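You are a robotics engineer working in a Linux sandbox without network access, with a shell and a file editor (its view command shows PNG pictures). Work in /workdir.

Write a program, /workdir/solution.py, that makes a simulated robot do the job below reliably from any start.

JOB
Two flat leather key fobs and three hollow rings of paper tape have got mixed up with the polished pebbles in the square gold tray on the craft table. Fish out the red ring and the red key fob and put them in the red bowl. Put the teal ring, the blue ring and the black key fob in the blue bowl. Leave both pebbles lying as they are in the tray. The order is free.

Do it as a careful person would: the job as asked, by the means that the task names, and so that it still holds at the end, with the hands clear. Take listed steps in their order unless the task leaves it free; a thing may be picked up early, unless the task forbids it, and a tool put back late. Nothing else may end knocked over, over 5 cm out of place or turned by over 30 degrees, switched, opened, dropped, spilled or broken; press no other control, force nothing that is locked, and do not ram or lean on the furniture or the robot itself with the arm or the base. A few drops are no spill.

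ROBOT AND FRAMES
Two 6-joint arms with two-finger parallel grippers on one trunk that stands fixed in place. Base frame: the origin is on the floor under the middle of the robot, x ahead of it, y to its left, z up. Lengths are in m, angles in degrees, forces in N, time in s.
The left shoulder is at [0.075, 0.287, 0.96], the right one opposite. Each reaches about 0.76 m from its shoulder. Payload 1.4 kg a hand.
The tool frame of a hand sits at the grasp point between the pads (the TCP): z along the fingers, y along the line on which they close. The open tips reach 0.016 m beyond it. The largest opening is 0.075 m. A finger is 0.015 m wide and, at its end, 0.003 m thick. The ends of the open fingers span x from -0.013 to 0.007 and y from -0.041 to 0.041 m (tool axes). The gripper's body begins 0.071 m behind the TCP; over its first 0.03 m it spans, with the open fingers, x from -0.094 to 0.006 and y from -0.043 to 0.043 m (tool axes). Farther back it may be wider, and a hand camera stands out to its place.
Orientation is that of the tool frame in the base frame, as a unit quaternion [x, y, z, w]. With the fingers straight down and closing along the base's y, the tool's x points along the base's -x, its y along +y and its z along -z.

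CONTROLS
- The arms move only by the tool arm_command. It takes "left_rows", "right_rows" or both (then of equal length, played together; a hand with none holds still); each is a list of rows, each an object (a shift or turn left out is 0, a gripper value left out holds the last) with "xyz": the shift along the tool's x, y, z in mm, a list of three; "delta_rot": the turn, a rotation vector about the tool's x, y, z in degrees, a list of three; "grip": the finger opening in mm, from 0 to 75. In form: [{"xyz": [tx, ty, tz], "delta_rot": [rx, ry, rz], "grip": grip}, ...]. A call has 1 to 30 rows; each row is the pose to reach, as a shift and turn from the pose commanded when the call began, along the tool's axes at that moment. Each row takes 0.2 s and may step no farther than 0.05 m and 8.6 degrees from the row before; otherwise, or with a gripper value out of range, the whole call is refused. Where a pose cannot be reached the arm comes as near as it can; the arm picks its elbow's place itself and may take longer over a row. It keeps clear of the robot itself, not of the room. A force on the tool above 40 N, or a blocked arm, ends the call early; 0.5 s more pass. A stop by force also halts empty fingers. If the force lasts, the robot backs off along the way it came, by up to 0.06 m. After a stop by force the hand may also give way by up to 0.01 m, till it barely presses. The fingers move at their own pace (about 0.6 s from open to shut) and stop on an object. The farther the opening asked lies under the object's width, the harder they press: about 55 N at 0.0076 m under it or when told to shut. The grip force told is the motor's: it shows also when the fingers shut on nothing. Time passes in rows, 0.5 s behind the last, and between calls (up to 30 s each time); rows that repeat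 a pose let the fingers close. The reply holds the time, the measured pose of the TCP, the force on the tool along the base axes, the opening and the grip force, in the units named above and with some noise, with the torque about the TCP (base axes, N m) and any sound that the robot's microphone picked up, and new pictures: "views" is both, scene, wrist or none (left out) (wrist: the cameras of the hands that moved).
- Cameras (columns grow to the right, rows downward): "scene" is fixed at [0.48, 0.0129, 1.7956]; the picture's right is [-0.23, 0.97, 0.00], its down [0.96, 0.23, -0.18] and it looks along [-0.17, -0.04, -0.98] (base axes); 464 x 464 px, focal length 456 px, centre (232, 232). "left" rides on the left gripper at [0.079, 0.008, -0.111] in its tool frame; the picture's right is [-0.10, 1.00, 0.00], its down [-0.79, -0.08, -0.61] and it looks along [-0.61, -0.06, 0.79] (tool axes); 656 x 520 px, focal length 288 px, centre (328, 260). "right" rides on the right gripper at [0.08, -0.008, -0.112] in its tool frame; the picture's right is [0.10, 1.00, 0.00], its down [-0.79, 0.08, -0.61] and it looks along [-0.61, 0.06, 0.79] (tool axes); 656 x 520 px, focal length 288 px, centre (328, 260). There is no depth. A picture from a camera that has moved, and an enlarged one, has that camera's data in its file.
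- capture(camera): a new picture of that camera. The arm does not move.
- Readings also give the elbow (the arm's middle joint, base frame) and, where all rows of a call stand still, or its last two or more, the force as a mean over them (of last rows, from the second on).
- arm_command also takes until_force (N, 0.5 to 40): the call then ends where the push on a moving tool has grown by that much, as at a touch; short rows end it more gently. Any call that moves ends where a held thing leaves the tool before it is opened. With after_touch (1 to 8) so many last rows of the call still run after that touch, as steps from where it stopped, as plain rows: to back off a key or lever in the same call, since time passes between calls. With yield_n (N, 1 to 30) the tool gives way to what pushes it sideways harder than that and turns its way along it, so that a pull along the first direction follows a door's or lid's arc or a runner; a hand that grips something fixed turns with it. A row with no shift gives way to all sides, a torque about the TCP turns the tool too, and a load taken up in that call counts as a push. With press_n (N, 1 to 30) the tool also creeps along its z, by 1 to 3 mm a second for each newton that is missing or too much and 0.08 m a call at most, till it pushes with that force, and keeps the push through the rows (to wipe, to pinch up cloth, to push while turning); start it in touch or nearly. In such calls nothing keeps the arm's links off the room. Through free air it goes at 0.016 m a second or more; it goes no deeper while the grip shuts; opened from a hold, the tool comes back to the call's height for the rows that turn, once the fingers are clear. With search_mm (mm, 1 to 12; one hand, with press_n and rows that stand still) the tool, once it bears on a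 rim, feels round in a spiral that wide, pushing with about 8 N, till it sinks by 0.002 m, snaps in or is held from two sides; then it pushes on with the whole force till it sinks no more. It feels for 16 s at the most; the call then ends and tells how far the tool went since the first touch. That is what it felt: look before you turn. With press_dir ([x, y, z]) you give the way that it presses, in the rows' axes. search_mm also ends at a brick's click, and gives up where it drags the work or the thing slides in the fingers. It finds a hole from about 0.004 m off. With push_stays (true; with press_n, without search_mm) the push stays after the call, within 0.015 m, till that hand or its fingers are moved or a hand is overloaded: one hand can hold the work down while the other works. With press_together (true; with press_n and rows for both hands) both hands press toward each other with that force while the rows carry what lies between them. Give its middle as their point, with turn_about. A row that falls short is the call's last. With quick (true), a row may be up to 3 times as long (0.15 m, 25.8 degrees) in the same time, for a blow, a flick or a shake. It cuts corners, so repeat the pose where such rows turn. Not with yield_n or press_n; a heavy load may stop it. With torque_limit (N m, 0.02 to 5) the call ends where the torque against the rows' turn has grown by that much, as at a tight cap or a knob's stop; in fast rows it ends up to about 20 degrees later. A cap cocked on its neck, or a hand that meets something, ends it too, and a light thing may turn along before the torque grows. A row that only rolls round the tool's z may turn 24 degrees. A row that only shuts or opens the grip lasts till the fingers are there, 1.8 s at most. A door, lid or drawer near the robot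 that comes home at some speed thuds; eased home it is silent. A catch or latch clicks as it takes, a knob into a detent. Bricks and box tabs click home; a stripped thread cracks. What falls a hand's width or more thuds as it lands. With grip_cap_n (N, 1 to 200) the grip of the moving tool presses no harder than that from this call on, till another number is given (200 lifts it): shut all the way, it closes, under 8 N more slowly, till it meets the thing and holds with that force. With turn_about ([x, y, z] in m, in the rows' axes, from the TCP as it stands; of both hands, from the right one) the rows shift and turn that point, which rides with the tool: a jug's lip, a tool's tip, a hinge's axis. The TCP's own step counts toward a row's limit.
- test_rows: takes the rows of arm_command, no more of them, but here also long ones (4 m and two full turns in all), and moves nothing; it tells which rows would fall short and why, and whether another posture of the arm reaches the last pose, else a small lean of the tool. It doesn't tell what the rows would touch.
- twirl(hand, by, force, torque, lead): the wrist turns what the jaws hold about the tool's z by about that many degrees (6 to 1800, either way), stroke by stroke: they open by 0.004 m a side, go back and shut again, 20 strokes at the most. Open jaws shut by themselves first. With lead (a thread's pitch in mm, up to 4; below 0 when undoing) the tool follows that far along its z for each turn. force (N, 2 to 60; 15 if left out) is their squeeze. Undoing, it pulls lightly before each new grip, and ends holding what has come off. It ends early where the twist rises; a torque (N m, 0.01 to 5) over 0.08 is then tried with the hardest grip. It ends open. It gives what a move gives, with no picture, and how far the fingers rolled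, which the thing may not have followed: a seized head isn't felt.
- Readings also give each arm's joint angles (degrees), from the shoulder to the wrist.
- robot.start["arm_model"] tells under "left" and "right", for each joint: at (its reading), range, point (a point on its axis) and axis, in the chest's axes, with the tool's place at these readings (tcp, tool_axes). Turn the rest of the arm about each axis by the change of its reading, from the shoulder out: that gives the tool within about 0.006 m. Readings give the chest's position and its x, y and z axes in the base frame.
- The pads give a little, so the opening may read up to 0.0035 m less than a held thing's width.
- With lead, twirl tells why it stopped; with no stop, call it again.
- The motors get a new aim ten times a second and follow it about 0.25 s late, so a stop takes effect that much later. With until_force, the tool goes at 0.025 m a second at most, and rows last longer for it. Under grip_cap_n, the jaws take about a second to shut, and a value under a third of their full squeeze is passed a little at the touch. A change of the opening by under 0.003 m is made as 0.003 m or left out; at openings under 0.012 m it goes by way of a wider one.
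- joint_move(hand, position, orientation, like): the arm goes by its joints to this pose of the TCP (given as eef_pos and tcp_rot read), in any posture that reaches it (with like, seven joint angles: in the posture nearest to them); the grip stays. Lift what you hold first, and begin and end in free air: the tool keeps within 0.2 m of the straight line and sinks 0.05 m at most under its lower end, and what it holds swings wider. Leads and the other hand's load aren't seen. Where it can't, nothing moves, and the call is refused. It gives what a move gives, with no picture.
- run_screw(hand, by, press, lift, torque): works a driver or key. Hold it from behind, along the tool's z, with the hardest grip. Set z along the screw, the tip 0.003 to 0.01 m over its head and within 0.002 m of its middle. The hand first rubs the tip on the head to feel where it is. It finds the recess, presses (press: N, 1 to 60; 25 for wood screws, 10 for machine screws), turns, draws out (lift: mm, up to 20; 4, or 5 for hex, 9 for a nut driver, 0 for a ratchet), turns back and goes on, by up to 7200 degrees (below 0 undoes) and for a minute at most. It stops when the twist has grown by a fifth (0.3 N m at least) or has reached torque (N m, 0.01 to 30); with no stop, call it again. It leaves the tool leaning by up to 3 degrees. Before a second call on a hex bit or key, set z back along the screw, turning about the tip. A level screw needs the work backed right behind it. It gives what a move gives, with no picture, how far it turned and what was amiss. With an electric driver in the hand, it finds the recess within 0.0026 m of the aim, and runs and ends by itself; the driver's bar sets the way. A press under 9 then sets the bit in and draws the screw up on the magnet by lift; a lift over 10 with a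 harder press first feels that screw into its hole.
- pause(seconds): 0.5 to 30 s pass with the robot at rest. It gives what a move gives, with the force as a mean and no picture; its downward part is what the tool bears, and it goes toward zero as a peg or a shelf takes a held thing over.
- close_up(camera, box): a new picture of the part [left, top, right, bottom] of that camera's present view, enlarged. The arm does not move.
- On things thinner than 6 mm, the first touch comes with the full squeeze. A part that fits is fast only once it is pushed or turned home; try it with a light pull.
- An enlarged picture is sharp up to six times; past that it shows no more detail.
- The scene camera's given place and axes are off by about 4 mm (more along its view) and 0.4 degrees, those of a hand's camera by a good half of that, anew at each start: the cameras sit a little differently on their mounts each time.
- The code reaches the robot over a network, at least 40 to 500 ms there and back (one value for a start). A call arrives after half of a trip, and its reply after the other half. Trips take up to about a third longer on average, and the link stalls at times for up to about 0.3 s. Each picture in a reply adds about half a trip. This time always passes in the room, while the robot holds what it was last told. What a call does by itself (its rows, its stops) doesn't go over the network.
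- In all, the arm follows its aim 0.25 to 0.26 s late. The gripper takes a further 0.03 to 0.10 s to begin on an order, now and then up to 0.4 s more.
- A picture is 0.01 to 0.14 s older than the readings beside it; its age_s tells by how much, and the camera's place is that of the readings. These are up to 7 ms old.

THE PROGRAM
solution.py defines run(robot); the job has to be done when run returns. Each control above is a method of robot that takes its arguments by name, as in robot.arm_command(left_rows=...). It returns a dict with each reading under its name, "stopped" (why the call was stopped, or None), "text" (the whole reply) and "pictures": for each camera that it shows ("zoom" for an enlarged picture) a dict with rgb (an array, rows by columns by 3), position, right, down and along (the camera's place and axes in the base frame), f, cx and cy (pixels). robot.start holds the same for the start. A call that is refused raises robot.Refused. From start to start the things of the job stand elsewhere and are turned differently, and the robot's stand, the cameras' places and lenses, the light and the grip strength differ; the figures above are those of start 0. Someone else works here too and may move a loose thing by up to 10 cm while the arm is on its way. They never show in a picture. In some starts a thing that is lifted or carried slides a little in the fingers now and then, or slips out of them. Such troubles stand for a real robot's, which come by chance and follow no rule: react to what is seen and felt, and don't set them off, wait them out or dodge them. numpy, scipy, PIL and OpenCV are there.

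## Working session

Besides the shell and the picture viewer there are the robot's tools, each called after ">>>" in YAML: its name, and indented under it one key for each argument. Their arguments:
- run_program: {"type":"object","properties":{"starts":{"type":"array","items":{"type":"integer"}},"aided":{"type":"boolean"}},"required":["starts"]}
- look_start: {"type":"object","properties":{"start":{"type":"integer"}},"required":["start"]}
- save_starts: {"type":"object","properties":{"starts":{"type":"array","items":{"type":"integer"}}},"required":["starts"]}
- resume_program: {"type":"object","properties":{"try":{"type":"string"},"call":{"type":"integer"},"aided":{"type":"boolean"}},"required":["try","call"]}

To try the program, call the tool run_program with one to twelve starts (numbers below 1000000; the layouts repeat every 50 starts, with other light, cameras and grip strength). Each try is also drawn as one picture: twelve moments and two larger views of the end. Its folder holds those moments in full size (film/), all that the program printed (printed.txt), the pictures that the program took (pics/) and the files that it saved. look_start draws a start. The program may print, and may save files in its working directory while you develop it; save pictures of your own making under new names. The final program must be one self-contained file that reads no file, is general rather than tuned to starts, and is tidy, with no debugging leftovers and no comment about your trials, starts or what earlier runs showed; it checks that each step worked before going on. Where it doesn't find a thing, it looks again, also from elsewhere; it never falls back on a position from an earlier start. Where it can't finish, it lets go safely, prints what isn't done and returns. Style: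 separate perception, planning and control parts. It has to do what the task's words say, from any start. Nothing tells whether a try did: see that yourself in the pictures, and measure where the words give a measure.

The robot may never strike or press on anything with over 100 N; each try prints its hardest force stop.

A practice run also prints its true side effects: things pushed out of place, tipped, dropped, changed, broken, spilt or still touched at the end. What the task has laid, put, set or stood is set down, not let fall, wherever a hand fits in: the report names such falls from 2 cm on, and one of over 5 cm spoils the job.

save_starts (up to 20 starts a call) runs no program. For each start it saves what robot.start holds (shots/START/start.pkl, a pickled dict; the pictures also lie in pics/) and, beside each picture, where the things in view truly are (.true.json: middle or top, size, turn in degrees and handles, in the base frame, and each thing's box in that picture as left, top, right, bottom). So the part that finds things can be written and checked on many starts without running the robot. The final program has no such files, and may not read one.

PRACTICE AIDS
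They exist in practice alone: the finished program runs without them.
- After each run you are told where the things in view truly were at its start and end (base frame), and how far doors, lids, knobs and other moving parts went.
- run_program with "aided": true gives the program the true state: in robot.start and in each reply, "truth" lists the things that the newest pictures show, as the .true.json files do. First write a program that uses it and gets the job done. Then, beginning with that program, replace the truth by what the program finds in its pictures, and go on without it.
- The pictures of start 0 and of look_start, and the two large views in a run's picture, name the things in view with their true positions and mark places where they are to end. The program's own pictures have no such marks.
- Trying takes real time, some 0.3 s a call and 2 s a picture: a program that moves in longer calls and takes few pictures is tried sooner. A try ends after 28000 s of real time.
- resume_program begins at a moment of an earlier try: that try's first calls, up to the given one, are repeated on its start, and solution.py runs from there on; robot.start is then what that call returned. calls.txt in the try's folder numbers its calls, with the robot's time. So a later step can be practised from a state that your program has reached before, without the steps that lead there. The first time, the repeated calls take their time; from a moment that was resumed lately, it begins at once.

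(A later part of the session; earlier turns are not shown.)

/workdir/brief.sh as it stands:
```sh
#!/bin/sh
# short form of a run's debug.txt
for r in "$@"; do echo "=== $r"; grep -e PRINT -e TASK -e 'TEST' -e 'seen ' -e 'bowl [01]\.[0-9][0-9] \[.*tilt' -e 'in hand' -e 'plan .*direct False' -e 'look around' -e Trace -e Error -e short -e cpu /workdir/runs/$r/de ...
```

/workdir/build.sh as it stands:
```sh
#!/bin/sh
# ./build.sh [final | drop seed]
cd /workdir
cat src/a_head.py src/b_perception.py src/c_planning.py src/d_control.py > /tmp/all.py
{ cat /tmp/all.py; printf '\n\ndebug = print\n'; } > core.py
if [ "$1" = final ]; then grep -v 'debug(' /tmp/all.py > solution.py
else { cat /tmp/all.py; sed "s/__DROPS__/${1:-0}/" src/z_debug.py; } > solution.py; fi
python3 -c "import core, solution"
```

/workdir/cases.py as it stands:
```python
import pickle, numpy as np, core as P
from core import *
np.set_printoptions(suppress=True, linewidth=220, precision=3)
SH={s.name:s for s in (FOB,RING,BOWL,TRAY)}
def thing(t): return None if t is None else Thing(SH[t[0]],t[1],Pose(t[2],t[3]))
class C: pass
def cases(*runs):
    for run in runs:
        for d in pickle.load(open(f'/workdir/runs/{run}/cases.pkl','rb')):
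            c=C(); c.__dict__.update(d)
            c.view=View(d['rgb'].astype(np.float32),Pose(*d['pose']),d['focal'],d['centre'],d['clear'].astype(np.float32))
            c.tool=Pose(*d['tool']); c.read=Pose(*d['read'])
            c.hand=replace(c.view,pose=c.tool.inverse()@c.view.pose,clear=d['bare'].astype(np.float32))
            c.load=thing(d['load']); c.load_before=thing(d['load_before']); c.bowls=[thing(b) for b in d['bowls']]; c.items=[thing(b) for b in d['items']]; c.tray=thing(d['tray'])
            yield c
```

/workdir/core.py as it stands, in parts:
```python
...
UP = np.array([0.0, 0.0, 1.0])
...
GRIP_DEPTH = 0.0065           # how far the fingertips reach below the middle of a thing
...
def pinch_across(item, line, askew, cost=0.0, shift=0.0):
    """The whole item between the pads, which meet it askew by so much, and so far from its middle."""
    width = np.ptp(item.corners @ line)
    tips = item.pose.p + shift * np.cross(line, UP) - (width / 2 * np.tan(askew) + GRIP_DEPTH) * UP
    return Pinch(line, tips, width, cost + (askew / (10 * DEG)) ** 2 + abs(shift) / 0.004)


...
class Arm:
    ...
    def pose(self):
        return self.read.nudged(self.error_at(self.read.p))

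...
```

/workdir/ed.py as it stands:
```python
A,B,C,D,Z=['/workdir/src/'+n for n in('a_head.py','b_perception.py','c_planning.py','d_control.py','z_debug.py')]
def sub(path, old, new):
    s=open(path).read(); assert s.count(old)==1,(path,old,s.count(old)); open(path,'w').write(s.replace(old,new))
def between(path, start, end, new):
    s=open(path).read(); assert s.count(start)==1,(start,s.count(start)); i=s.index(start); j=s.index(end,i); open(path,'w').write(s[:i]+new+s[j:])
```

View /workdir/runs/008_start10/film.png

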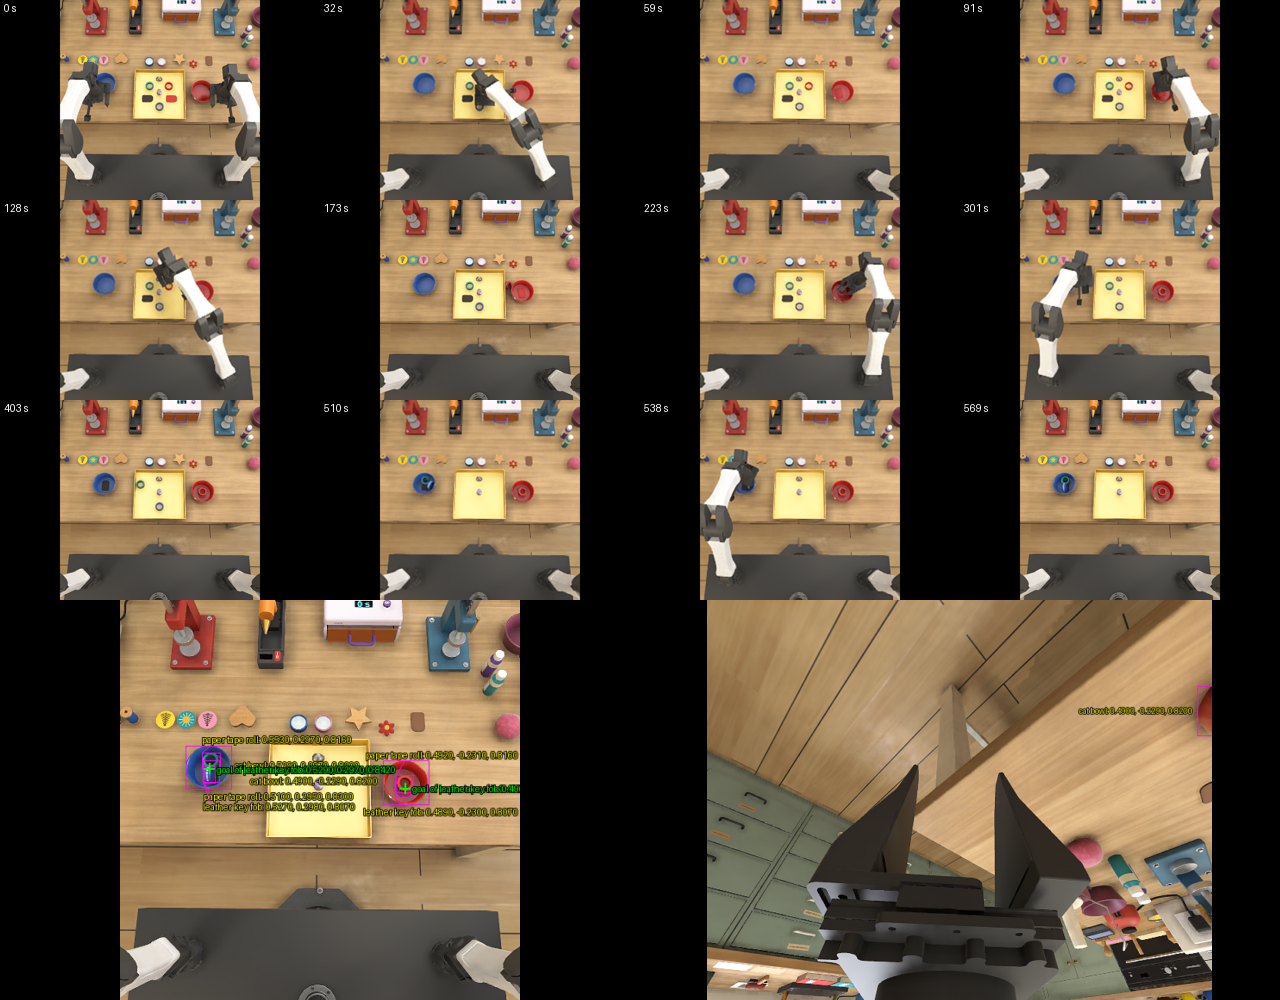

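>>> run_program:
  starts: [11,12,13,14]

```text
start 11: the program ran to its end; ended at 581 s after 373 calls; force stops 0; side effects: none; picture: runs/009_start11/film.png
truly, at the start (base frame, m): paper tape roll middle [0.575, -0.1, 0.812], turned 90.0 degrees; cat bowl middle [0.464, -0.302, 0.82], turned 103.0 degrees; paper tape roll middle [0.575, 0.005, 0.812], turned 90.0 degrees; cat bowl middle [0.439, 0.257, 0.82], turned -155.0 degrees; paper tape roll middle [0.46, -0.05, 0.812], turned 90.0 degrees; leather key fob middle [0.505, 0.015, 0.806], turned -180.0 degrees; leather key fob middle [0.505, -0.115, 0.806], turned -180.0 degrees; gold tray middle [0.525, -0.05, 0.822], turned 90.0 degrees; polished pebble middle [0.54, -0.048, 0.813], turned 180.0 degrees; polished pebble middle [0.615, -0.047, 0.813], turned 90.0 degrees
truly, at the end (base frame, m): paper tape roll middle [0.461, -0.299, 0.816], turned -162.0 degrees; cat bowl middle [0.464, -0.302, 0.82], turned 103.0 degrees; paper tape roll middle [0.454, 0.281, 0.816], turned 50.0 degrees; cat bowl middle [0.438, 0.259, 0.82], turned -154.0 degrees; paper tape roll middle [0.422, 0.238, 0.816], turned 26.0 degrees; leather key fob middle [0.437, 0.261, 0.807], turned -100.0 degrees; leather key fob middle [0.461, -0.299, 0.807], turned 1.0 degrees
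truly, parts that move: glue gun dock power switch turns from 0 (shut) to 24 (open) degrees: -0 at the start, -0 to -0 on the way, -0 at the end
Setback: test drop
Setback: stopped in row 6 (right hand): the held thing left the tool; the commanded pose i
Setback: test drop
Setback: test drop
Setback: test drop
Setback: stopped in row 6 (left hand): the held thing left the tool; the commanded pose is
Setback: test drop
Done: all five things were set down and seen in their bowls.

start 12: the program ran to its end; ended at 701 s after 366 calls; force stops 0; side effects: none; picture: runs/009_start12/film.png
truly, at the start (base frame, m): paper tape roll middle [0.525, 0.0, 0.812], turned 90.0 degrees; cat bowl middle [0.542, -0.211, 0.82], turned -6.0 degrees; paper tape roll middle [0.525, 0.105, 0.812], turned 90.0 degrees; cat bowl middle [0.398, 0.281, 0.82], turned 109.0 degrees; paper tape roll middle [0.41, 0.05, 0.812], turned 90.0 degrees; leather key fob middle [0.455, 0.115, 0.806], turned -180.0 degrees; leather key fob middle [0.455, -0.015, 0.806], turned -180.0 degrees; gold tray middle [0.475, 0.05, 0.822], turned 90.0 degrees; polished pebble middle [0.49, 0.052, 0.813], turned 180.0 degrees; polished pebble middle [0.565, 0.053, 0.813], turned 90.0 degrees
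truly, at the end (base frame, m): paper tape roll middle [0.515, -0.28, 0.813], turned 38.0 degrees; cat bowl middle [0.527, -0.279, 0.82], turned -4.0 degrees; paper tape roll middle [0.408, 0.284, 0.816], turned -108.0 degrees; cat bowl middle [0.383, 0.284, 0.82], turned 112.0 degrees; paper tape roll middle [0.356, 0.283, 0.816], turned -24.0 degrees; leather key fob middle [0.382, 0.284, 0.807], turned -96.0 degrees; leather key fob middle [0.525, -0.279, 0.823], turned -80.0 degrees; leftover yarn ball middle [0.66, -0.48, 0.825], turned 90.0 degrees
Setback: stopped in row 7 (right hand): the held thing left the tool; the commanded pose i
Setback: the fingers missed the red key fob
Setback: the fingers missed the red key fob
Setback: test drop
Setback: test drop
Setback: test drop
Setback: test drop
Done: all five things were set down and seen in their bowls.

start 13: the program ran to its end; ended at 463 s after 308 calls; force stops 0; side effects: none; picture: runs/009_start13/film.png
truly, at the start (base frame, m): paper tape roll middle [0.525, -0.05, 0.812], turned 90.0 degrees; cat bowl middle [0.45, -0.302, 0.82], turned 103.0 degrees; paper tape roll middle [0.525, 0.055, 0.812], turned 90.0 degrees; cat bowl middle [0.502, 0.336, 0.82], turned -42.0 degrees; paper tape roll middle [0.41, 0.0, 0.812], turned 90.0 degrees; leather key fob middle [0.455, 0.065, 0.806], turned -180.0 degrees; leather key fob middle [0.455, -0.065, 0.806], turned -180.0 degrees; felt flower middle [0.66, -0.19, 0.804], turned 90.0 degrees; leather key fob middle [0.68, -0.28, 0.802], turned 90.0 degrees; gold tray middle [0.475, 0.0, 0.822], turned 90.0 degrees; polished pebble middle [0.49, 0.002, 0.813], turned 180.0 degrees; polished pebble middle [0.565, 0.003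, 0.813], turned 90.0 degrees; leftover yarn ball middle [0.66, -0.53, 0.825], turned 90.0 degrees; wooden star plaque middle [0.686, -0.11, 0.804], turned 90.0 degrees; resin pendant mould middle [0.67, -0.01, 0.808], turned 90.0 degrees; settled paint bottle middle [0.78, -0.49, 0.847], turned 90.0 degrees
truly, at the end (base frame, m): paper tape roll middle [0.45, -0.302, 0.816], turned 64.0 degrees; cat bowl middle [0.45, -0.302, 0.82], turned 103.0 degrees; paper tape roll middle [0.528, 0.339, 0.816], turned 135.0 degrees; cat bowl middle [0.502, 0.336, 0.82], turned -42.0 degrees; paper tape roll middle [0.476, 0.332, 0.816], turned 145.0 degrees; leather key fob middle [0.498, 0.336, 0.807], turned -90.0 degrees; leather key fob middle [0.444, -0.302, 0.807], turned 90.0 degrees
truly, parts that move: badge press ram slides from 0 (shut) to 40 (open) mm: -0 at the start, -0 to -0 on the way, -0 at the end
Setback: test drop
Setback: test drop
Setback: test drop
Setback: test drop
Setback: test drop
Done: all five things were set down and seen in their bowls.

start 14: the program ran to its end; ended at 511 s after 297 calls; force stops 0; side effects: none; picture: runs/009_start14/film.png
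truly, at the start (base frame, m): paper tape roll middle [0.575, -0.1, 0.812], turned 90.0 degrees; cat bowl middle [0.452, -0.281, 0.82], turned 81.0 degrees; paper tape roll middle [0.575, 0.005, 0.812], turned 90.0 degrees; cat bowl middle [0.493, 0.178, 0.82], turned -20.0 degrees; paper tape roll middle [0.46, -0.05, 0.812], turned 90.0 degrees; leather key fob middle [0.505, 0.015, 0.806], turned -180.0 degrees; leather key fob middle [0.505, -0.115, 0.806], turned -180.0 degrees; gold tray middle [0.525, -0.05, 0.822], turned 90.0 degrees; polished pebble middle [0.54, -0.048, 0.813], turned 180.0 degrees; polished pebble middle [0.615, -0.047, 0.813], turned 90.0 degrees
truly, at the end (base frame, m): paper tape roll middle [0.452, -0.283, 0.816], turned 152.0 degrees; cat bowl middle [0.453, -0.283, 0.82], turned 79.0 degrees; paper tape roll middle [0.517, 0.165, 0.816], turned 124.0 degrees; cat bowl middle [0.493, 0.178, 0.82], turned -20.0 degrees; paper tape roll middle [0.471, 0.19, 0.816], turned 103.0 degrees; leather key fob middle [0.489, 0.178, 0.807], turned -111.0 degrees; leather key fob middle [0.452, -0.286, 0.807], turned -2.0 degrees
Setback: test drop
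Setback: test drop
Setback: test drop
Setback: test drop
Setback: test drop
Done: all five things were set down and seen in their bowls.
```

```bash
cd /workdir && ./brief.sh 009_start11 009_start12 009_start13 009_start14; sed -n 1,140p runs/009_start12/debug.txt | cut -c1-170
```

```text
=== 009_start11

TASK red key fob 1 | s1.00 s1.00 <TEST DROP red key fob [ 0.486 -0.259  0.872]> <PRINT Setback: test drop>
TASK red key fob 1 | s1.00 s1.00 h0.73 b0.95 h0.94 b0.98
TASK red ring 1 | s0.99 s0.99 <    short: stopped in row 6 (right hand): the held thing left the tool; the commanded pose is now the measured> <PRINT Setback: stopped in row 6 (right hand): the held thing left the tool; the commanded pose is now the meas>
TASK red ring 2 | s0.99 s0.99 <TEST DROP red ring [ 0.553 -0.148  0.881]> <PRINT Setback: test drop>
TASK red ring 3 | s1.00 s0.99 h0.90 b0.94 h0.66 b0.74
TASK black key fob 1 | s1.00 s1.00 <TEST DROP black key fob [0.514 0.117 0.871]> <PRINT Setback: test drop>
TASK black key fob 2 | s0.95 s0.98 h0.93 b1.00 h0.98 b0.94
TASK teal ring 1 | s0.98 s0.98 <TEST DROP teal ring [0.511 0.216 0.868]> <PRINT Setback: test drop>
TASK teal ring 2 | s0.93 s0.92 h0.68 b0.95 h0.65 b1.00
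TASK blue ring 1 | s0.99 s0.99 <    short: stopped in row 6 (left hand): the held thing left the tool; the commanded pose is now the measured > <PRINT Setback: stopped in row 6 (left hand): the held thing left the tool; the commanded pose is now the measu>
TASK blue ring 2 | s0.99 s0.99 <TEST DROP blue ring [0.455 0.184 0.874]> <PRINT Setback: test drop>
TASK blue ring 3 | s0.99 s0.97 h0.86 b1.00 h0.63 b1.00 <PRINT Done: all five things were set down and seen in their bowls.> <cpu 88.189258944>
=== 009_start12

TASK red key fob 1 | s1.00 s1.00 <    short: stopped in row 7 (right hand): the held thing left the tool; the commanded pose is now the measured> <PRINT Setback: stopped in row 7 (right hand): the held thing left the tool; the commanded pose is now the meas>
TASK red key fob 2 | s1.00 s1.00 <PRINT Setback: the fingers missed the red key fob>
TASK red key fob 3 | s0.87 s1.00 <PRINT Setback: the fingers missed the red key fob>
TASK red ring 1 | s0.99 s0.99 <TEST DROP red ring [ 0.527 -0.032  0.878]> <PRINT Setback: test drop>
TASK red ring 2 | s0.99 s0.99 h0.89 b0.98 h0.68 b1.00
TASK black key fob 1 | s1.00 s1.00 <TEST DROP black key fob [0.408 0.249 0.879]> <PRINT Setback: test drop>
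TASK black key fob 1 | s1.00 s1.00 h1.00 b0.94 h1.00 b0.98
TASK teal ring 1 | s0.99 s0.99 <TEST DROP teal ring [0.481 0.183 0.881]> <PRINT Setback: test drop>
TASK teal ring 2 | s0.99 s0.99 h0.87 b0.96 h0.83 b0.92
TASK blue ring 1 | s0.99 s0.99 <TEST DROP blue ring [0.384 0.229 0.88 ]> <PRINT Setback: test drop>
TASK blue ring 2 | s0.96 s0.78 b0.39 h0.28 b1.00 h0.38 b1.00
TASK red key fob 4 | s1.00 s1.00 h0.98 b1.00 h1.00 b1.00 <PRINT Done: all five things were set down and seen in their bowls.> <cpu 196.340960459>
=== 009_start13

TASK red key fob 1 | s1.00 s1.00 <TEST DROP red key fob [ 0.464 -0.124  0.876]> <PRINT Setback: test drop>
TASK red key fob 2 | s1.00 s1.00 h0.98 b0.97 h0.88 b0.92
TASK red ring 1 | s0.99 s1.00 <TEST DROP red ring [ 0.507 -0.187  0.879]> <PRINT Setback: test drop>
TASK red ring 2 | s1.00 s0.98 h0.86 b0.93 h1.00 b0.94
TASK black key fob 1 | s1.00 s1.00 <TEST DROP black key fob [0.465 0.1   0.882]> <PRINT Setback: test drop>
TASK black key fob 2 | s1.00 s1.00 h1.00 b1.00 h0.98 b1.00
TASK teal ring 1 | s0.99 s0.99 <TEST DROP teal ring [0.538 0.217 0.878]> <PRINT Setback: test drop>
TASK teal ring 2 | s0.99 s0.99 h0.95 b1.00 h0.97 b1.00
TASK blue ring 1 | s1.00 s0.99 <TEST DROP blue ring [0.436 0.06  0.885]> <PRINT Setback: test drop>
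TASK blue ring 2 | s0.99 s0.99 h0.66 b0.98 h0.66 b0.95 <PRINT Done: all five things were set down and seen in their bowls.> <cpu 72.90169720099999>
=== 009_start14

TASK red key fob 1 | s1.00 s1.00 <TEST DROP red key fob [ 0.483 -0.181  0.875]> <PRINT Setback: test drop>
TASK red key fob 2 | s1.00 s1.00 h0.82 b0.93 h0.96 b0.85
TASK red ring 1 | s0.99 s0.98 <TEST DROP red ring [ 0.552 -0.121  0.877]> <PRINT Setback: test drop>
TASK red ring 2 | s0.99 s0.99 h0.98 b0.98 h0.87 b1.00
TASK black key fob 1 | s1.00 s1.00 <TEST DROP black key fob [0.493 0.139 0.873]> <PRINT Setback: test drop>
TASK black key fob 1 | s1.00 s1.00 h1.00 b0.96 h1.00 b1.00
TASK teal ring 1 | s0.99 s0.99 <TEST DROP teal ring [0.51  0.16  0.875]> <PRINT Setback: test drop>
TASK teal ring 1 | s0.93 s0.95 h0.86 b1.00 h0.96 b1.00
TASK blue ring 1 | s0.99 s0.99 <TEST DROP blue ring [0.468 0.019 0.879]> <PRINT Setback: test drop>
TASK blue ring 2 | s0.99 s0.99 h0.89 b0.96 h0.90 b0.94 <PRINT Done: all five things were set down and seen in their bowls.> <cpu 70.03632340099999>
      rise -145.7 lag 0.0
      rise -145.2 lag 0.0
      [log 3 ['scene'] ]
      [log 4 ['zoom'] ]
  gold tray 1.00 [0.47   0.0484 0.845 ]
      [log 5 ['zoom'] ]
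  red bowl 1.00 [ 0.5354 -0.2157  0.8405]
      [log 6 ['zoom'] ]
  blue bowl 1.00 [0.3938 0.2831 0.8405]
  red ring 0.86 [ 0.5201 -0.0023  0.812 ] tilt 0
  teal ring 0.88 [0.5209 0.1039 0.812 ] tilt 0
  blue ring 0.94 [0.404  0.0493 0.812 ] tilt 0
  red key fob 1.00 [ 0.449  -0.0169  0.8058] tilt 0
  black key fob 1.00 [0.45   0.1146 0.8058] tilt 0
  pebbles [array([0.484, 0.051]), array([0.56, 0.05])]
TASK red key fob 1
    plan right direct True lean 6 closing [-1.  0.] width 0.040 gap 0.058 cost 0.4 of 0.6
      [log 8 ['right'] ]
    seen 1.00 [ 3.8  6.9 -0.1] tilt 1
    support [1.   0.99 0.   0.98 1.  ] sight [1.  1.  0.  0.6 1. ] tilt 1 moved [ 0.6  0.2 -0.8]
    error [-2.  -5.2 -0.6] [-1.   0.5  2.9] mount 0.98
    plan right direct True lean 6 closing [-1. -0.] width 0.040 gap 0.058 cost 0.5 of 0.7
      miss [  3.    7.8 -22.1] [ 0.9  0.1 -2.1] lag [ 0.4  2.4 -4.7]
      miss [-0.9  0.1 -0.1] [ 0.5 -0.4 -0.7] lag [-0.5  2.5 -4.7]
      miss [ -0.9   0.1 -26.1] [ 0.5 -0.4 -0.7] lag [-0.5  2.5 -4.7]
      miss [0.3 0.3 6.1] [ 0.5 -0.4 -0.1] lag [-0.2  2.8  1.4]
      miss [0.9 0.1 5. ] [ 0.1 -0.5 -0. ] lag [0.7 3.  6.5]
      miss [ 0.5 -0.5 -0.4] [-0.2  0.1  0.2] lag [1.2 2.5 6.1]
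      [log 13 ['right'] ]
    seen 1.00 [-0.1  0.6  1.5] tilt 1
    support [1.   0.99 0.   0.82 1.  ] sight [1.  0.7 0.  0.3 0.4] tilt 1 moved [-0.2 -0.3  0.6]
    error [-2.1 -6.  -0.7] [-1.8  0.5  2.9] mount 0.98
      down [  0.3   0.1 -23.6] [0.6 0.1 0.2] lag 6.1 of 14.6 F [2.7, 1.3, 0.0]
      down [ -0.9   0.1 -15.4] [-0.1  0.2  0.3] lag 4.3 of 14.6 F [5.1, 3.3, -0.3]
      down [-0.5 -0.7 -9. ] [-0.1  0.4  0.1] lag 1.3 of 14.6 F [1.8, 1.1, -0.3]
      down [-0.3 -1.1 -7.8] [-0.4  0.1 -0.2] lag -0.5 of 14.6 F [6.3, 5.5, 0.7]
      down [ 1.3  0.5 -7.6] [-0.1 -0.2 -0.2] lag -2.3 of 14.6 F [-5.4, -4.2, -0.2]
      down [-2.2 -2.9 -7.6] [-0.5  0.6  0.1] lag -4.3 of 14.6 F [1.9, 1.8, 1.0]
      down [ 1.3  0.9 -4.5] [ 0.2 -0.2  0.1] lag -3.2 of 14.6 F [-2.0, -1.0, 0.4]
      down [ 0.1 -0.3 -0.8] [-0. -0.  0.] lag -7.0 of 14.6 F [-2.2, -1.7, 1.1]
      down [-0.  -0.3 -0.7] [-0. -0.  0.] lag -10.7 of 14.6 F [6.3, 4.4, 4.3]
      down [-0.1 -0.1 -0.4] [-0.  -0.   0.1] lag -14.0 of 14.6 F [0.2, -0.1, 4.8]
    gap 0.0396 force 7.7 at [ 1.5  0.3 -0.5]
    release cost 0.1 lean 6 closing [0. 1.] seat [  0.    0.  -35.5]
      rise 53.1 lag -14.1
      rise -5.9 lag -0.2
    short: stopped in row 7 (right hand): the held thing left the tool; the commanded pose is now the measured one
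PRINT Setback: stopped in row 7 (right hand): the held thing left the tool; the commanded pose is now the measured one
      rise 4.4 lag -1.1
      rise -10.5 lag -4.7
      [log 31 ['scene'] ]
      [log 32 ['zoom'] ]
  gold tray 0.98 [0.47   0.0484 0.845 ]
      [log 33 ['zoom'] ]
  red bowl 1.00 [ 0.5192 -0.2841  0.8405]
      [log 34 ['zoom'] ]
  blue bowl 1.00 [0.3938 0.2831 0.8405]
  red ring 0.87 [ 0.5202 -0.0023  0.812 ] tilt 0
  teal ring 0.89 [0.5209 0.1039 0.812 ] tilt 0
  blue ring 0.92 [0.4041 0.0493 0.812 ] tilt 0
      [log 35 ['zoom'] ]
  red key fob 0.95 [ 0.5258 -0.096   0.8197] tilt 73
  black key fob 1.00 [0.4501 0.1146 0.8058] tilt 0
  pebbles [array([0.485, 0.051]), array([0.56, 0.05])]
TASK red key fob 2
    plan right direct True lean 36 closing [-1.  0.] width 0.060 gap 0.075 cost 8.9 of 16.3
      [log 37 ['right'] ]
    seen 1.00 [-0.9 -1.2  1.2] tilt 75
    support [1.   0.62] sight [0.6 0.9] tilt 75 moved [1.6 5.9 2.3]
    error [-1.3  2.1  0.3] [-2.  -0.2  2.7] mount 0.98
    plan right direct True lean 36 closing [-1.   -0.04] width 0.060 gap 0.075 cost 15.8 of 23.4
      miss [  0.6  -2.3 -24.2] [0.7 1.7 2.2] lag [-0.9 -0.1 -5.1]
      miss [ 0.  -1.2  0.8] [0.  0.3 0. ] lag [-0.8 -1.2 -4.3]
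      miss [  0.   -1.2 -14.7] [0.  0.3 0. ] lag [-0.8 -1.2 -4.3]
      miss [-1.1 -0.8 -2.8] [ 0.2 -0.1 -0.2] lag [-1.9 -2.  -7.1]
      [log 40 ['right'] ]
    seen 1.00 [ 1.9 -1.4 -0.6] tilt 75
    support [1.   0.79] sight [1.  0.5] tilt 71 moved [-1.5 -8.7  1.1]
    error [-4.  -5.1  1.6] [-1.6  0.3  2.9] mount 1.00
      down [  0.1  -2.2 -26.6] [-0.2 -0.5 -0.4] lag -6.8 of 15.2 F [-0.5, 0.1, 2.1]
      down [ -0.1  -1.4 -15.4] [-0.4 -0.2 -0.2] lag -5.6 of 15.2 F [1.2, 0.5, 1.2]
      down [ 0.6  0.6 -6.1] [-0.4  0.  -0.1] lag -5.7 of 15.2 F [1.6, -0.4, 2.2]
      down [-0.8 -0.4 -2.9] [-0.5  0.3  0.2] lag -4.5 of 15.2 F [3.0, 0.4, 0.6]
      down [ 0.1 -0.2 -0.7] [-0.3  0.1  0.2] lag -5.3 of 15.2 F [2.3, 0.6, 1.1]
    gap 0.0 force 17.5 at [2.6 1.3 1.9]
PRINT Setback: the fingers missed the red key fob
      rise 56.4 lag -2.8
      rise 2.8 lag 8.3
      rise -8.9 lag -0.4
      [log 51 ['scene'] ]
      [log 52 ['zoom'] ]
  gold tray 0.98 [0.47   0.0484 0.845 ]
      [log 53 ['zoom'] ]
  red bowl 1.00 [ 0.5192 -0.2841  0.8405]
      [log 54 ['zoom'] ]
  blue bowl 1.00 [0.3938 0.2831 0.8405]
  red ring 0.87 [ 0.5202 -0.0023  0.812 ] tilt 0
  teal ring 0.90 [0.521  0.1039 0.812 ] tilt 0
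  blue ring 0.92 [0.4041 0.0493 0.812 ] tilt 0
      [log 55 ['zoom'] ]
  red key fob 0.95 [ 0.5265 -0.0955  0.825 ] tilt 79
  black key fob 1.00 [0.4501 0.1146 0.8058] tilt 0
  pebbles [array([0.485, 0.05 ]), array([0.56, 0.05])]
TASK red key fob 3
    plan right direct True lean 33 closing [-1.    0.02] width 0.063 gap 0.075 cost 13.8 of 23.5
      [log 57 ['right'] ]
    seen 0.87 [-3.5 -9.2  4.4] tilt 82
    support [1.  0.6] sight [0.6 0.9] tilt 77 moved [ 1.   5.6 -3.1]
    error [-2.4  3.8  0.4] [-2.3 -0.7  2.9] mount 1.00
    plan right direct True lean 36 closing [-1.   -0.03] width 0.060 gap 0.075 cost 18.1 of 25.9
      miss [  1.5  -3.9 -23.6] [3.7 1.4 2.6] lag [ 1.2  0.3 -4.8]
      miss [-1.  -1.1 -1.9] [ 0.1  0.2 -0.3] lag [ 0.2 -0.8 -6.7]
      miss [ -1.   -1.1 -17. ] [ 0.1  0.2 -0.3] lag [ 0.2 -0.8 -6.7]
      miss [-2.5  0.2 -1.7] [-0.   0.3 -0.1] lag [-2.2 -0.6 -8.4]
      [log 60 ['right'] ]
    seen 1.00 [ 1.1 -0.8  0.2] tilt 75
    support [0.98 0.67] sight [0.4 0.4] tilt 79 moved [1.1 2.4 1.6]
    error [-4.2 11.8 -2.2] [-0.2 -1.1  2.8] mount 1.00
      down [  0.3  -5.4 -21.4] [-2.1  0.6 -0. ] lag -8.3 of 15.3 F [-1.2, 1.5, 1.1]
      down [ 2.5 -1.7 -7.9] [-0.5 -0.6  0.1] lag -4.8 of 15.3 F [-7.6, -0.9, -1.7]
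      down [-0.5 -1.5 -7.2] [-0.4  0.   0.1] lag -6.1 of 15.3 F [-3.5, -0.6, 1.5]
      down [-0.9 -0.1 -6.2] [0.3 0.2 0.3] lag -7.1 of 15.3 F [-2.4, 0.0, 1.0]
      down [-0.6  0.5 -4.1] [ 0.3  0.1 -0.1] lag -7.0 of 15.3 F [-3.3, -0.7, 0.1]
      down [-1.2  0.6 -1.1] [ 0.3  0.1 -0.1] lag -8.1 of 15.3 F [0.0, 0.4, 1.0]
      down [-1.5  0.6 -1. ] [ 0.3  0.2 -0.1] lag -9.1 of 15.3 F [0.2, 0.1, 1.3]
    gap 0.0 force 45.9 at [-0.6  1.6  4.4]
PRINT Setback: the fingers missed the red key fob
      rise 58.1 lag -3.5
      rise 3.7 lag 9.2
      rise -9.6 lag -0.2
      [log 73 ['scene'] ]
      [log 74 ['zoom'] ]
  gold tray 0.98 [0.47   0.0483 0.845 ]
      [log 75 ['zoom'] ]
  red bowl 1.00 [ 0.5192 -0.2841  0.8405]
      [log 76 ['zoom'] ]
  blue bowl 1.00 [0.3938 0.2831 0.8405]
  red ring 0.87 [ 0.5202 -0.0023  0.812 ] tilt 0
  teal ring 0.90 [0.5209 0.1039 0.812 ] tilt 0
  blue ring 0.92 [0.4041 0.0493 0.812 ] tilt 0
```

```bash
cd /workdir && python3 lg.py 009_start12 /tmp/a.png 35 37 40 55 57 60; grep -n -e 'red key fob' -e TASK -e 'plan ' runs/009_start12/debug.txt | cut -c1-150; cat lg.py
```

```text
(1968, 1040)
13:  red key fob 1.00 [ 0.449  -0.0169  0.8058] tilt 0
16:TASK red key fob 1
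17:    plan right direct True lean 6 closing [-1.  0.] width 0.040 gap 0.058 cost 0.4 of 0.6
22:    plan right direct True lean 6 closing [-1. -0.] width 0.040 gap 0.058 cost 0.5 of 0.7
62:  red key fob 0.95 [ 0.5258 -0.096   0.8197] tilt 73
65:TASK red key fob 2
66:    plan right direct True lean 36 closing [-1.  0.] width 0.060 gap 0.075 cost 8.9 of 16.3
71:    plan right direct True lean 36 closing [-1.   -0.04] width 0.060 gap 0.075 cost 15.8 of 23.4
86:PRINT Setback: the fingers missed the red key fob
101:  red key fob 0.95 [ 0.5265 -0.0955  0.825 ] tilt 79
104:TASK red key fob 3
105:    plan right direct True lean 33 closing [-1.    0.02] width 0.063 gap 0.075 cost 13.8 of 23.5
110:    plan right direct True lean 36 closing [-1.   -0.03] width 0.060 gap 0.075 cost 18.1 of 25.9
127:PRINT Setback: the fingers missed the red key fob
142:  red key fob 0.95 [ 0.5257 -0.0961  0.8197] tilt 73
145:TASK red ring 1
146:    plan right direct True lean 24 closing [-0.64  0.77] width 0.044 gap 0.062 cost 0.9 of 0.9
151:    plan right direct True lean 24 closing [-0.64  0.77] width 0.044 gap 0.062 cost 0.9 of 0.9
186:  red key fob 0.95 [ 0.5265 -0.0954  0.825 ] tilt 79
189:TASK red ring 2
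190:    plan right direct True lean 21 closing [-0.77  0.64] width 0.044 gap 0.062 cost 0.9 of 0.9
195:    plan right direct True lean 21 closing [-0.77  0.64] width 0.044 gap 0.062 cost 1.0 of 1.0
253:  red key fob 0.95 [ 0.5258 -0.096   0.8198] tilt 73
256:TASK black key fob 1
257:    plan left direct True lean 6 closing [ 1. -0.] width 0.040 gap 0.058 cost 0.6 of 0.6
262:    plan left direct True lean 6 closing [ 1.   -0.01] width 0.040 gap 0.058 cost 0.5 of 0.5
299:  red key fob 0.95 [ 0.5257 -0.096   0.8197] tilt 73
302:TASK black key fob 1
303:    plan left direct True lean 24 closing [0.33 0.94] width 0.040 gap 0.050 cost 4.8 of 4.8
308:    plan left direct True lean 27 closing [0.34 0.94] width 0.040 gap 0.050 cost 4.9 of 4.9
363:  red key fob 0.95 [ 0.5257 -0.096   0.8197] tilt 73
366:TASK teal ring 1
367:    plan left direct True lean 24 closing [0.5  0.87] width 0.044 gap 0.062 cost 0.9 of 1.6
372:    plan left direct True lean 24 closing [0.5  0.87] width 0.044 gap 0.062 cost 0.9 of 1.6
408:  red key fob 0.95 [ 0.5258 -0.0961  0.8198] tilt 73
411:TASK teal ring 2
412:    plan left direct True lean 24 closing [0. 1.] width 0.044 gap 0.062 cost 1.0 of 1.7
417:    plan left direct True lean 24 closing [0. 1.] width 0.044 gap 0.062 cost 1.0 of 1.7
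478:  red key fob 0.95 [ 0.5257 -0.096   0.8198] tilt 73
481:TASK blue ring 1
482:    plan left direct True lean 15 closing [0.64 0.77] width 0.044 gap 0.062 cost 0.0 of 1.6
487:    plan left direct True lean 15 closing [0.64 0.77] width 0.044 gap 0.062 cost 0.0 of 1.6
525:  red key fob 0.92 [ 0.5258 -0.096   0.8198] tilt 73
528:TASK blue ring 2
529:    plan left direct True lean 36 closing [1. 0.] width 0.044 gap 0.062 cost 8.3 of 15.9
534:    plan left direct True lean 33 closing [1. 0.] width 0.044 gap 0.062 cost 10.5 of 18.3
588:  red key fob 0.95 [ 0.5258 -0.096   0.8197] tilt 73
592:TASK red key fob 4
593:    plan right direct True lean 36 closing [-1.    0.01] width 0.060 gap 0.075 cost 13.8 of 19.9
598:    plan right direct True lean 36 closing [-1.   -0.02] width 0.060 gap 0.075 cost 14.0 of 20.2
657:  red key fob 0.86 [ 0.5152 -0.2887  0.8068] tilt 0
import pickle, sys, numpy as np
from PIL import Image
def load(run): return pickle.load(open(f'/workdir/runs/{run}/log.pkl','rb'))
def sheet(items, out, cols=3, scale=1.0):
    ims=[]
    for run,k in items:
        L=load(run); r=L[k][2]
        for cam,p in r['pictures'].items():
            im=Image.fromarray(np.asarray(p['rgb']).astype(np.uint8))
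            if scale!=1: im=im.resize((int(im.width*scale),int(im.height*scale)),Image.LANCZOS)
            ims.append(im)
    w=max(i.width for i in ims); h=max(i.height for i in ims)
    rows=(len(ims)+cols-1)//cols
    S=Image.new('RGB',(w*min(cols,len(ims)),h*rows))
    for i,im in enumerate(ims): S.paste(im,((i%cols)*w,(i//cols)*h))
    S.save(out); print(S.size)
if __name__=='__main__':
    run=sys.argv[1]; sheet([(run,int(k)) for k in sys.argv[3:]], sys.argv[2])
```

View /tmp/a.png

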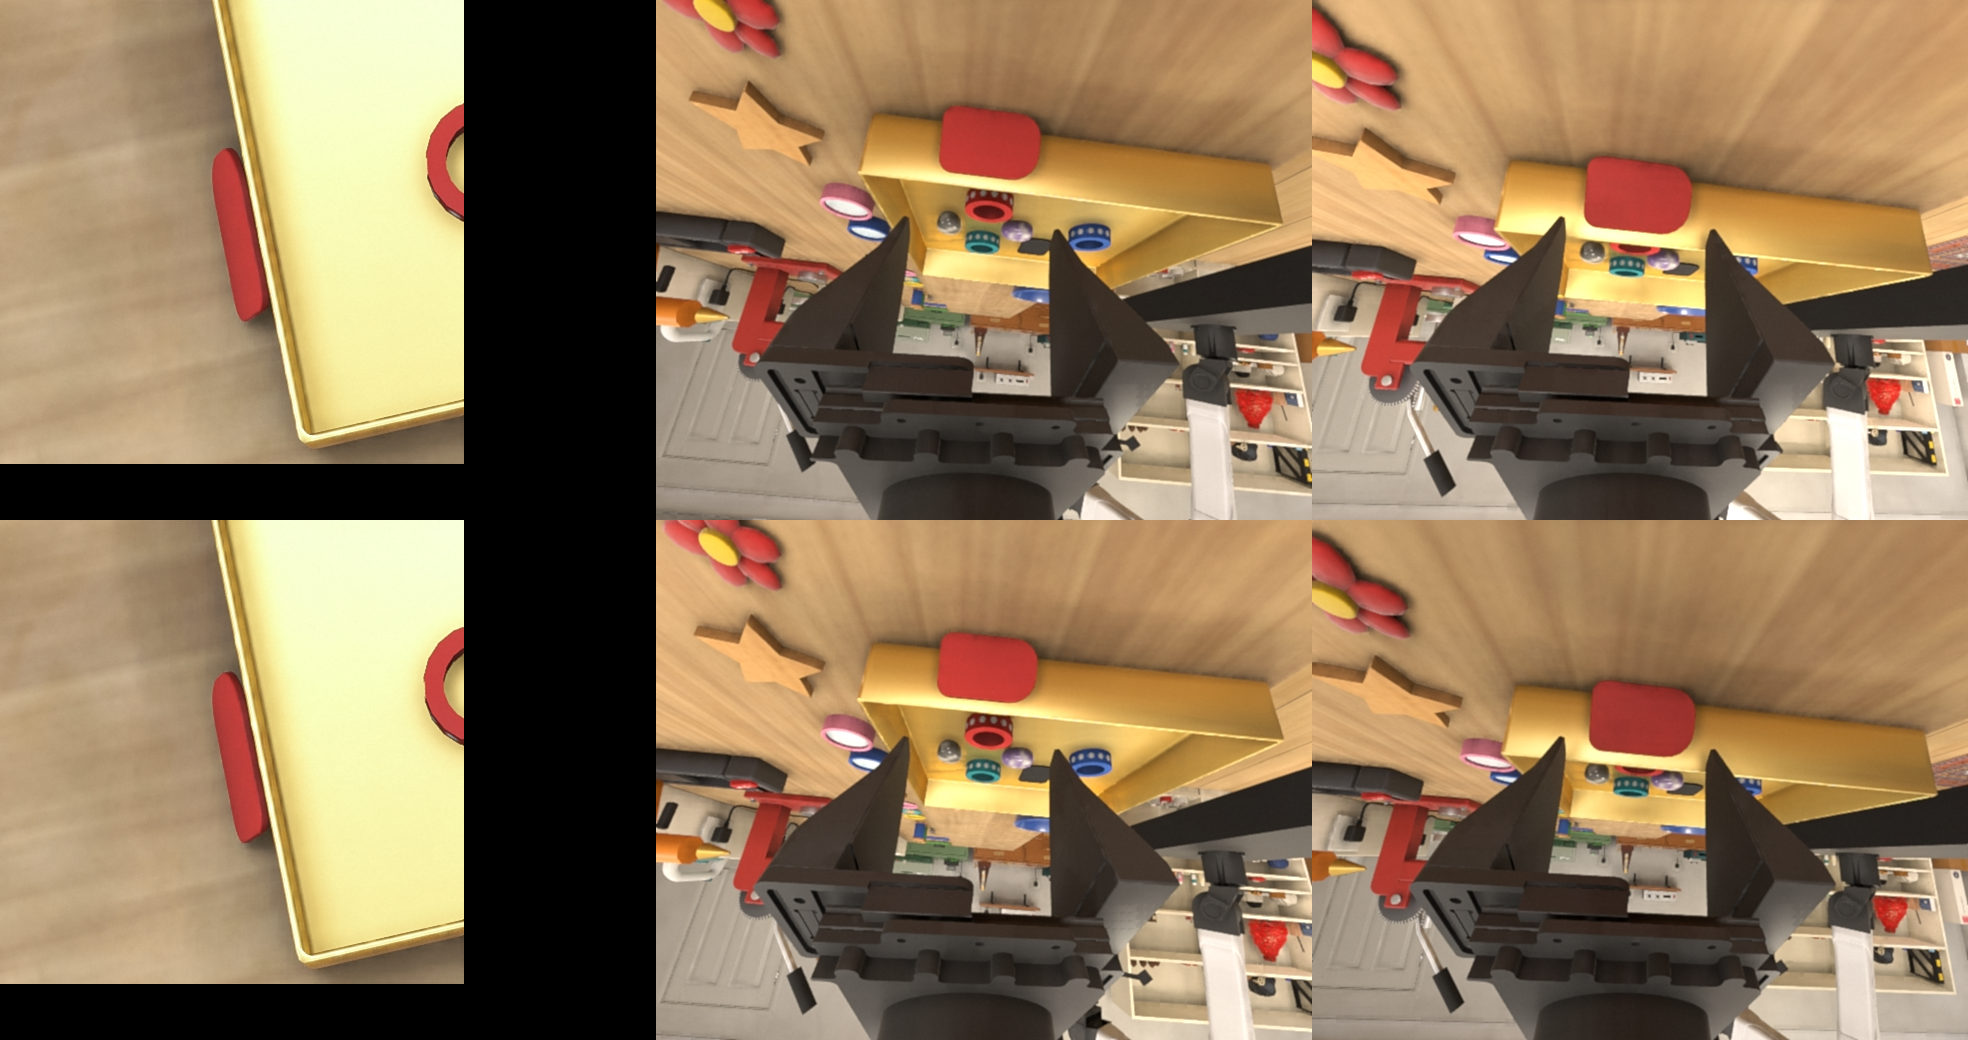

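```bash
cd /workdir && python3 - <<'E'
from ed import *
sub(C,'''    width = np.ptp(item.corners @ line)
    tips = item.pose.p + shift * np.cross(line, UP) - (width / 2 * np.tan(askew) + GRIP_DEPTH) * UP
''','''    width, sideways, normal = np.ptp(item.corners @ line), np.cross(line, UP), item.pose.R[:, 2]
    sideways -= 0.75 * (sideways @ normal) * normal  # the pads must not slide off a steep thing
    tips = item.pose.p + shift * sideways - (width / 2 * np.tan(askew) + GRIP_DEPTH) * UP
''')
E
./build.sh 23; cat svy.py; cat t16.py | head -40
```

```text
# replays a logged run with the code that made it, and collects the hand-camera cases and the surveys
import sys, pickle, importlib.util, numpy as np
from lg import load
def surveys(run):
    """[(index, overview picture, [zoom pictures with boxes])]"""
    L=load(run); out=[]
    for k,(n,kw,r) in enumerate(L):
        if n=='capture': out.append((k,r,[],L[0][2]))
        elif n=='close_up': out[-1][2].append((kw['box'],r))
    return out
class Cam:
    """serves a logged survey: a logged close-up if one is near enough, else a blown-up overview"""
    def __init__(s,sv): s.sv=sv; s.start=sv[3]
    def capture(s,camera): return s.sv[1]
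    def close_up(s,camera,box):
        for b,r in s.sv[2]:
            if np.abs(np.array(b)-box).max()<=4: return r
        import cv2
        p=dict(s.sv[1]['pictures']['scene']); l,t,r,b=box; z=464/max(r-l,b-t)
        p['rgb']=cv2.resize(np.asarray(p['rgb'])[t:b,l:r],None,fx=z,fy=z,interpolation=cv2.INTER_CUBIC); p['f']*=z; p['cx']=(p['cx']-l)*z; p['cy']=(p['cy']-t)*z
        return {'pictures':{'zoom':p}}
# re-run logged surveys: t16.py out.png run:k,k
from cases import *; from viz import *; import svy, sys, time
ims=[]
W=[(FOB,'red'),(RING,'red'),(FOB,'black'),(RING,'teal'),(RING,'blue')]
for spec in sys.argv[2:]:
    run,ks=spec.split(':')[:2]; ks=[int(k) for k in ks.split(',')]; cov=spec.split(':')[2].split(',') if spec.count(':')>1 else []
    for sv in svy.surveys(run):
        if sv[0] not in ks: continue
        print('==',run,sv[0]); t=time.process_time(); sc=Surveyor(svy.Cam(sv)).survey(W,cov,Scene()); print('cpu',round(time.process_time()-t,1))
        for n,it in sc.items.items():
            if it.tilt>DEG or sc.bowl_at(it.pose.p):
                v=sc.views[n]; m=v.project(it.pose.p); h=0.05*v.scale(it.pose.p)
                ims.append(overlay(P,v,[it],box=(m[0]-h,m[1]-h,m[0]+h,m[1]+h)).resize((320,320)))
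if ims: tile(ims,sys.argv[1],5)
```

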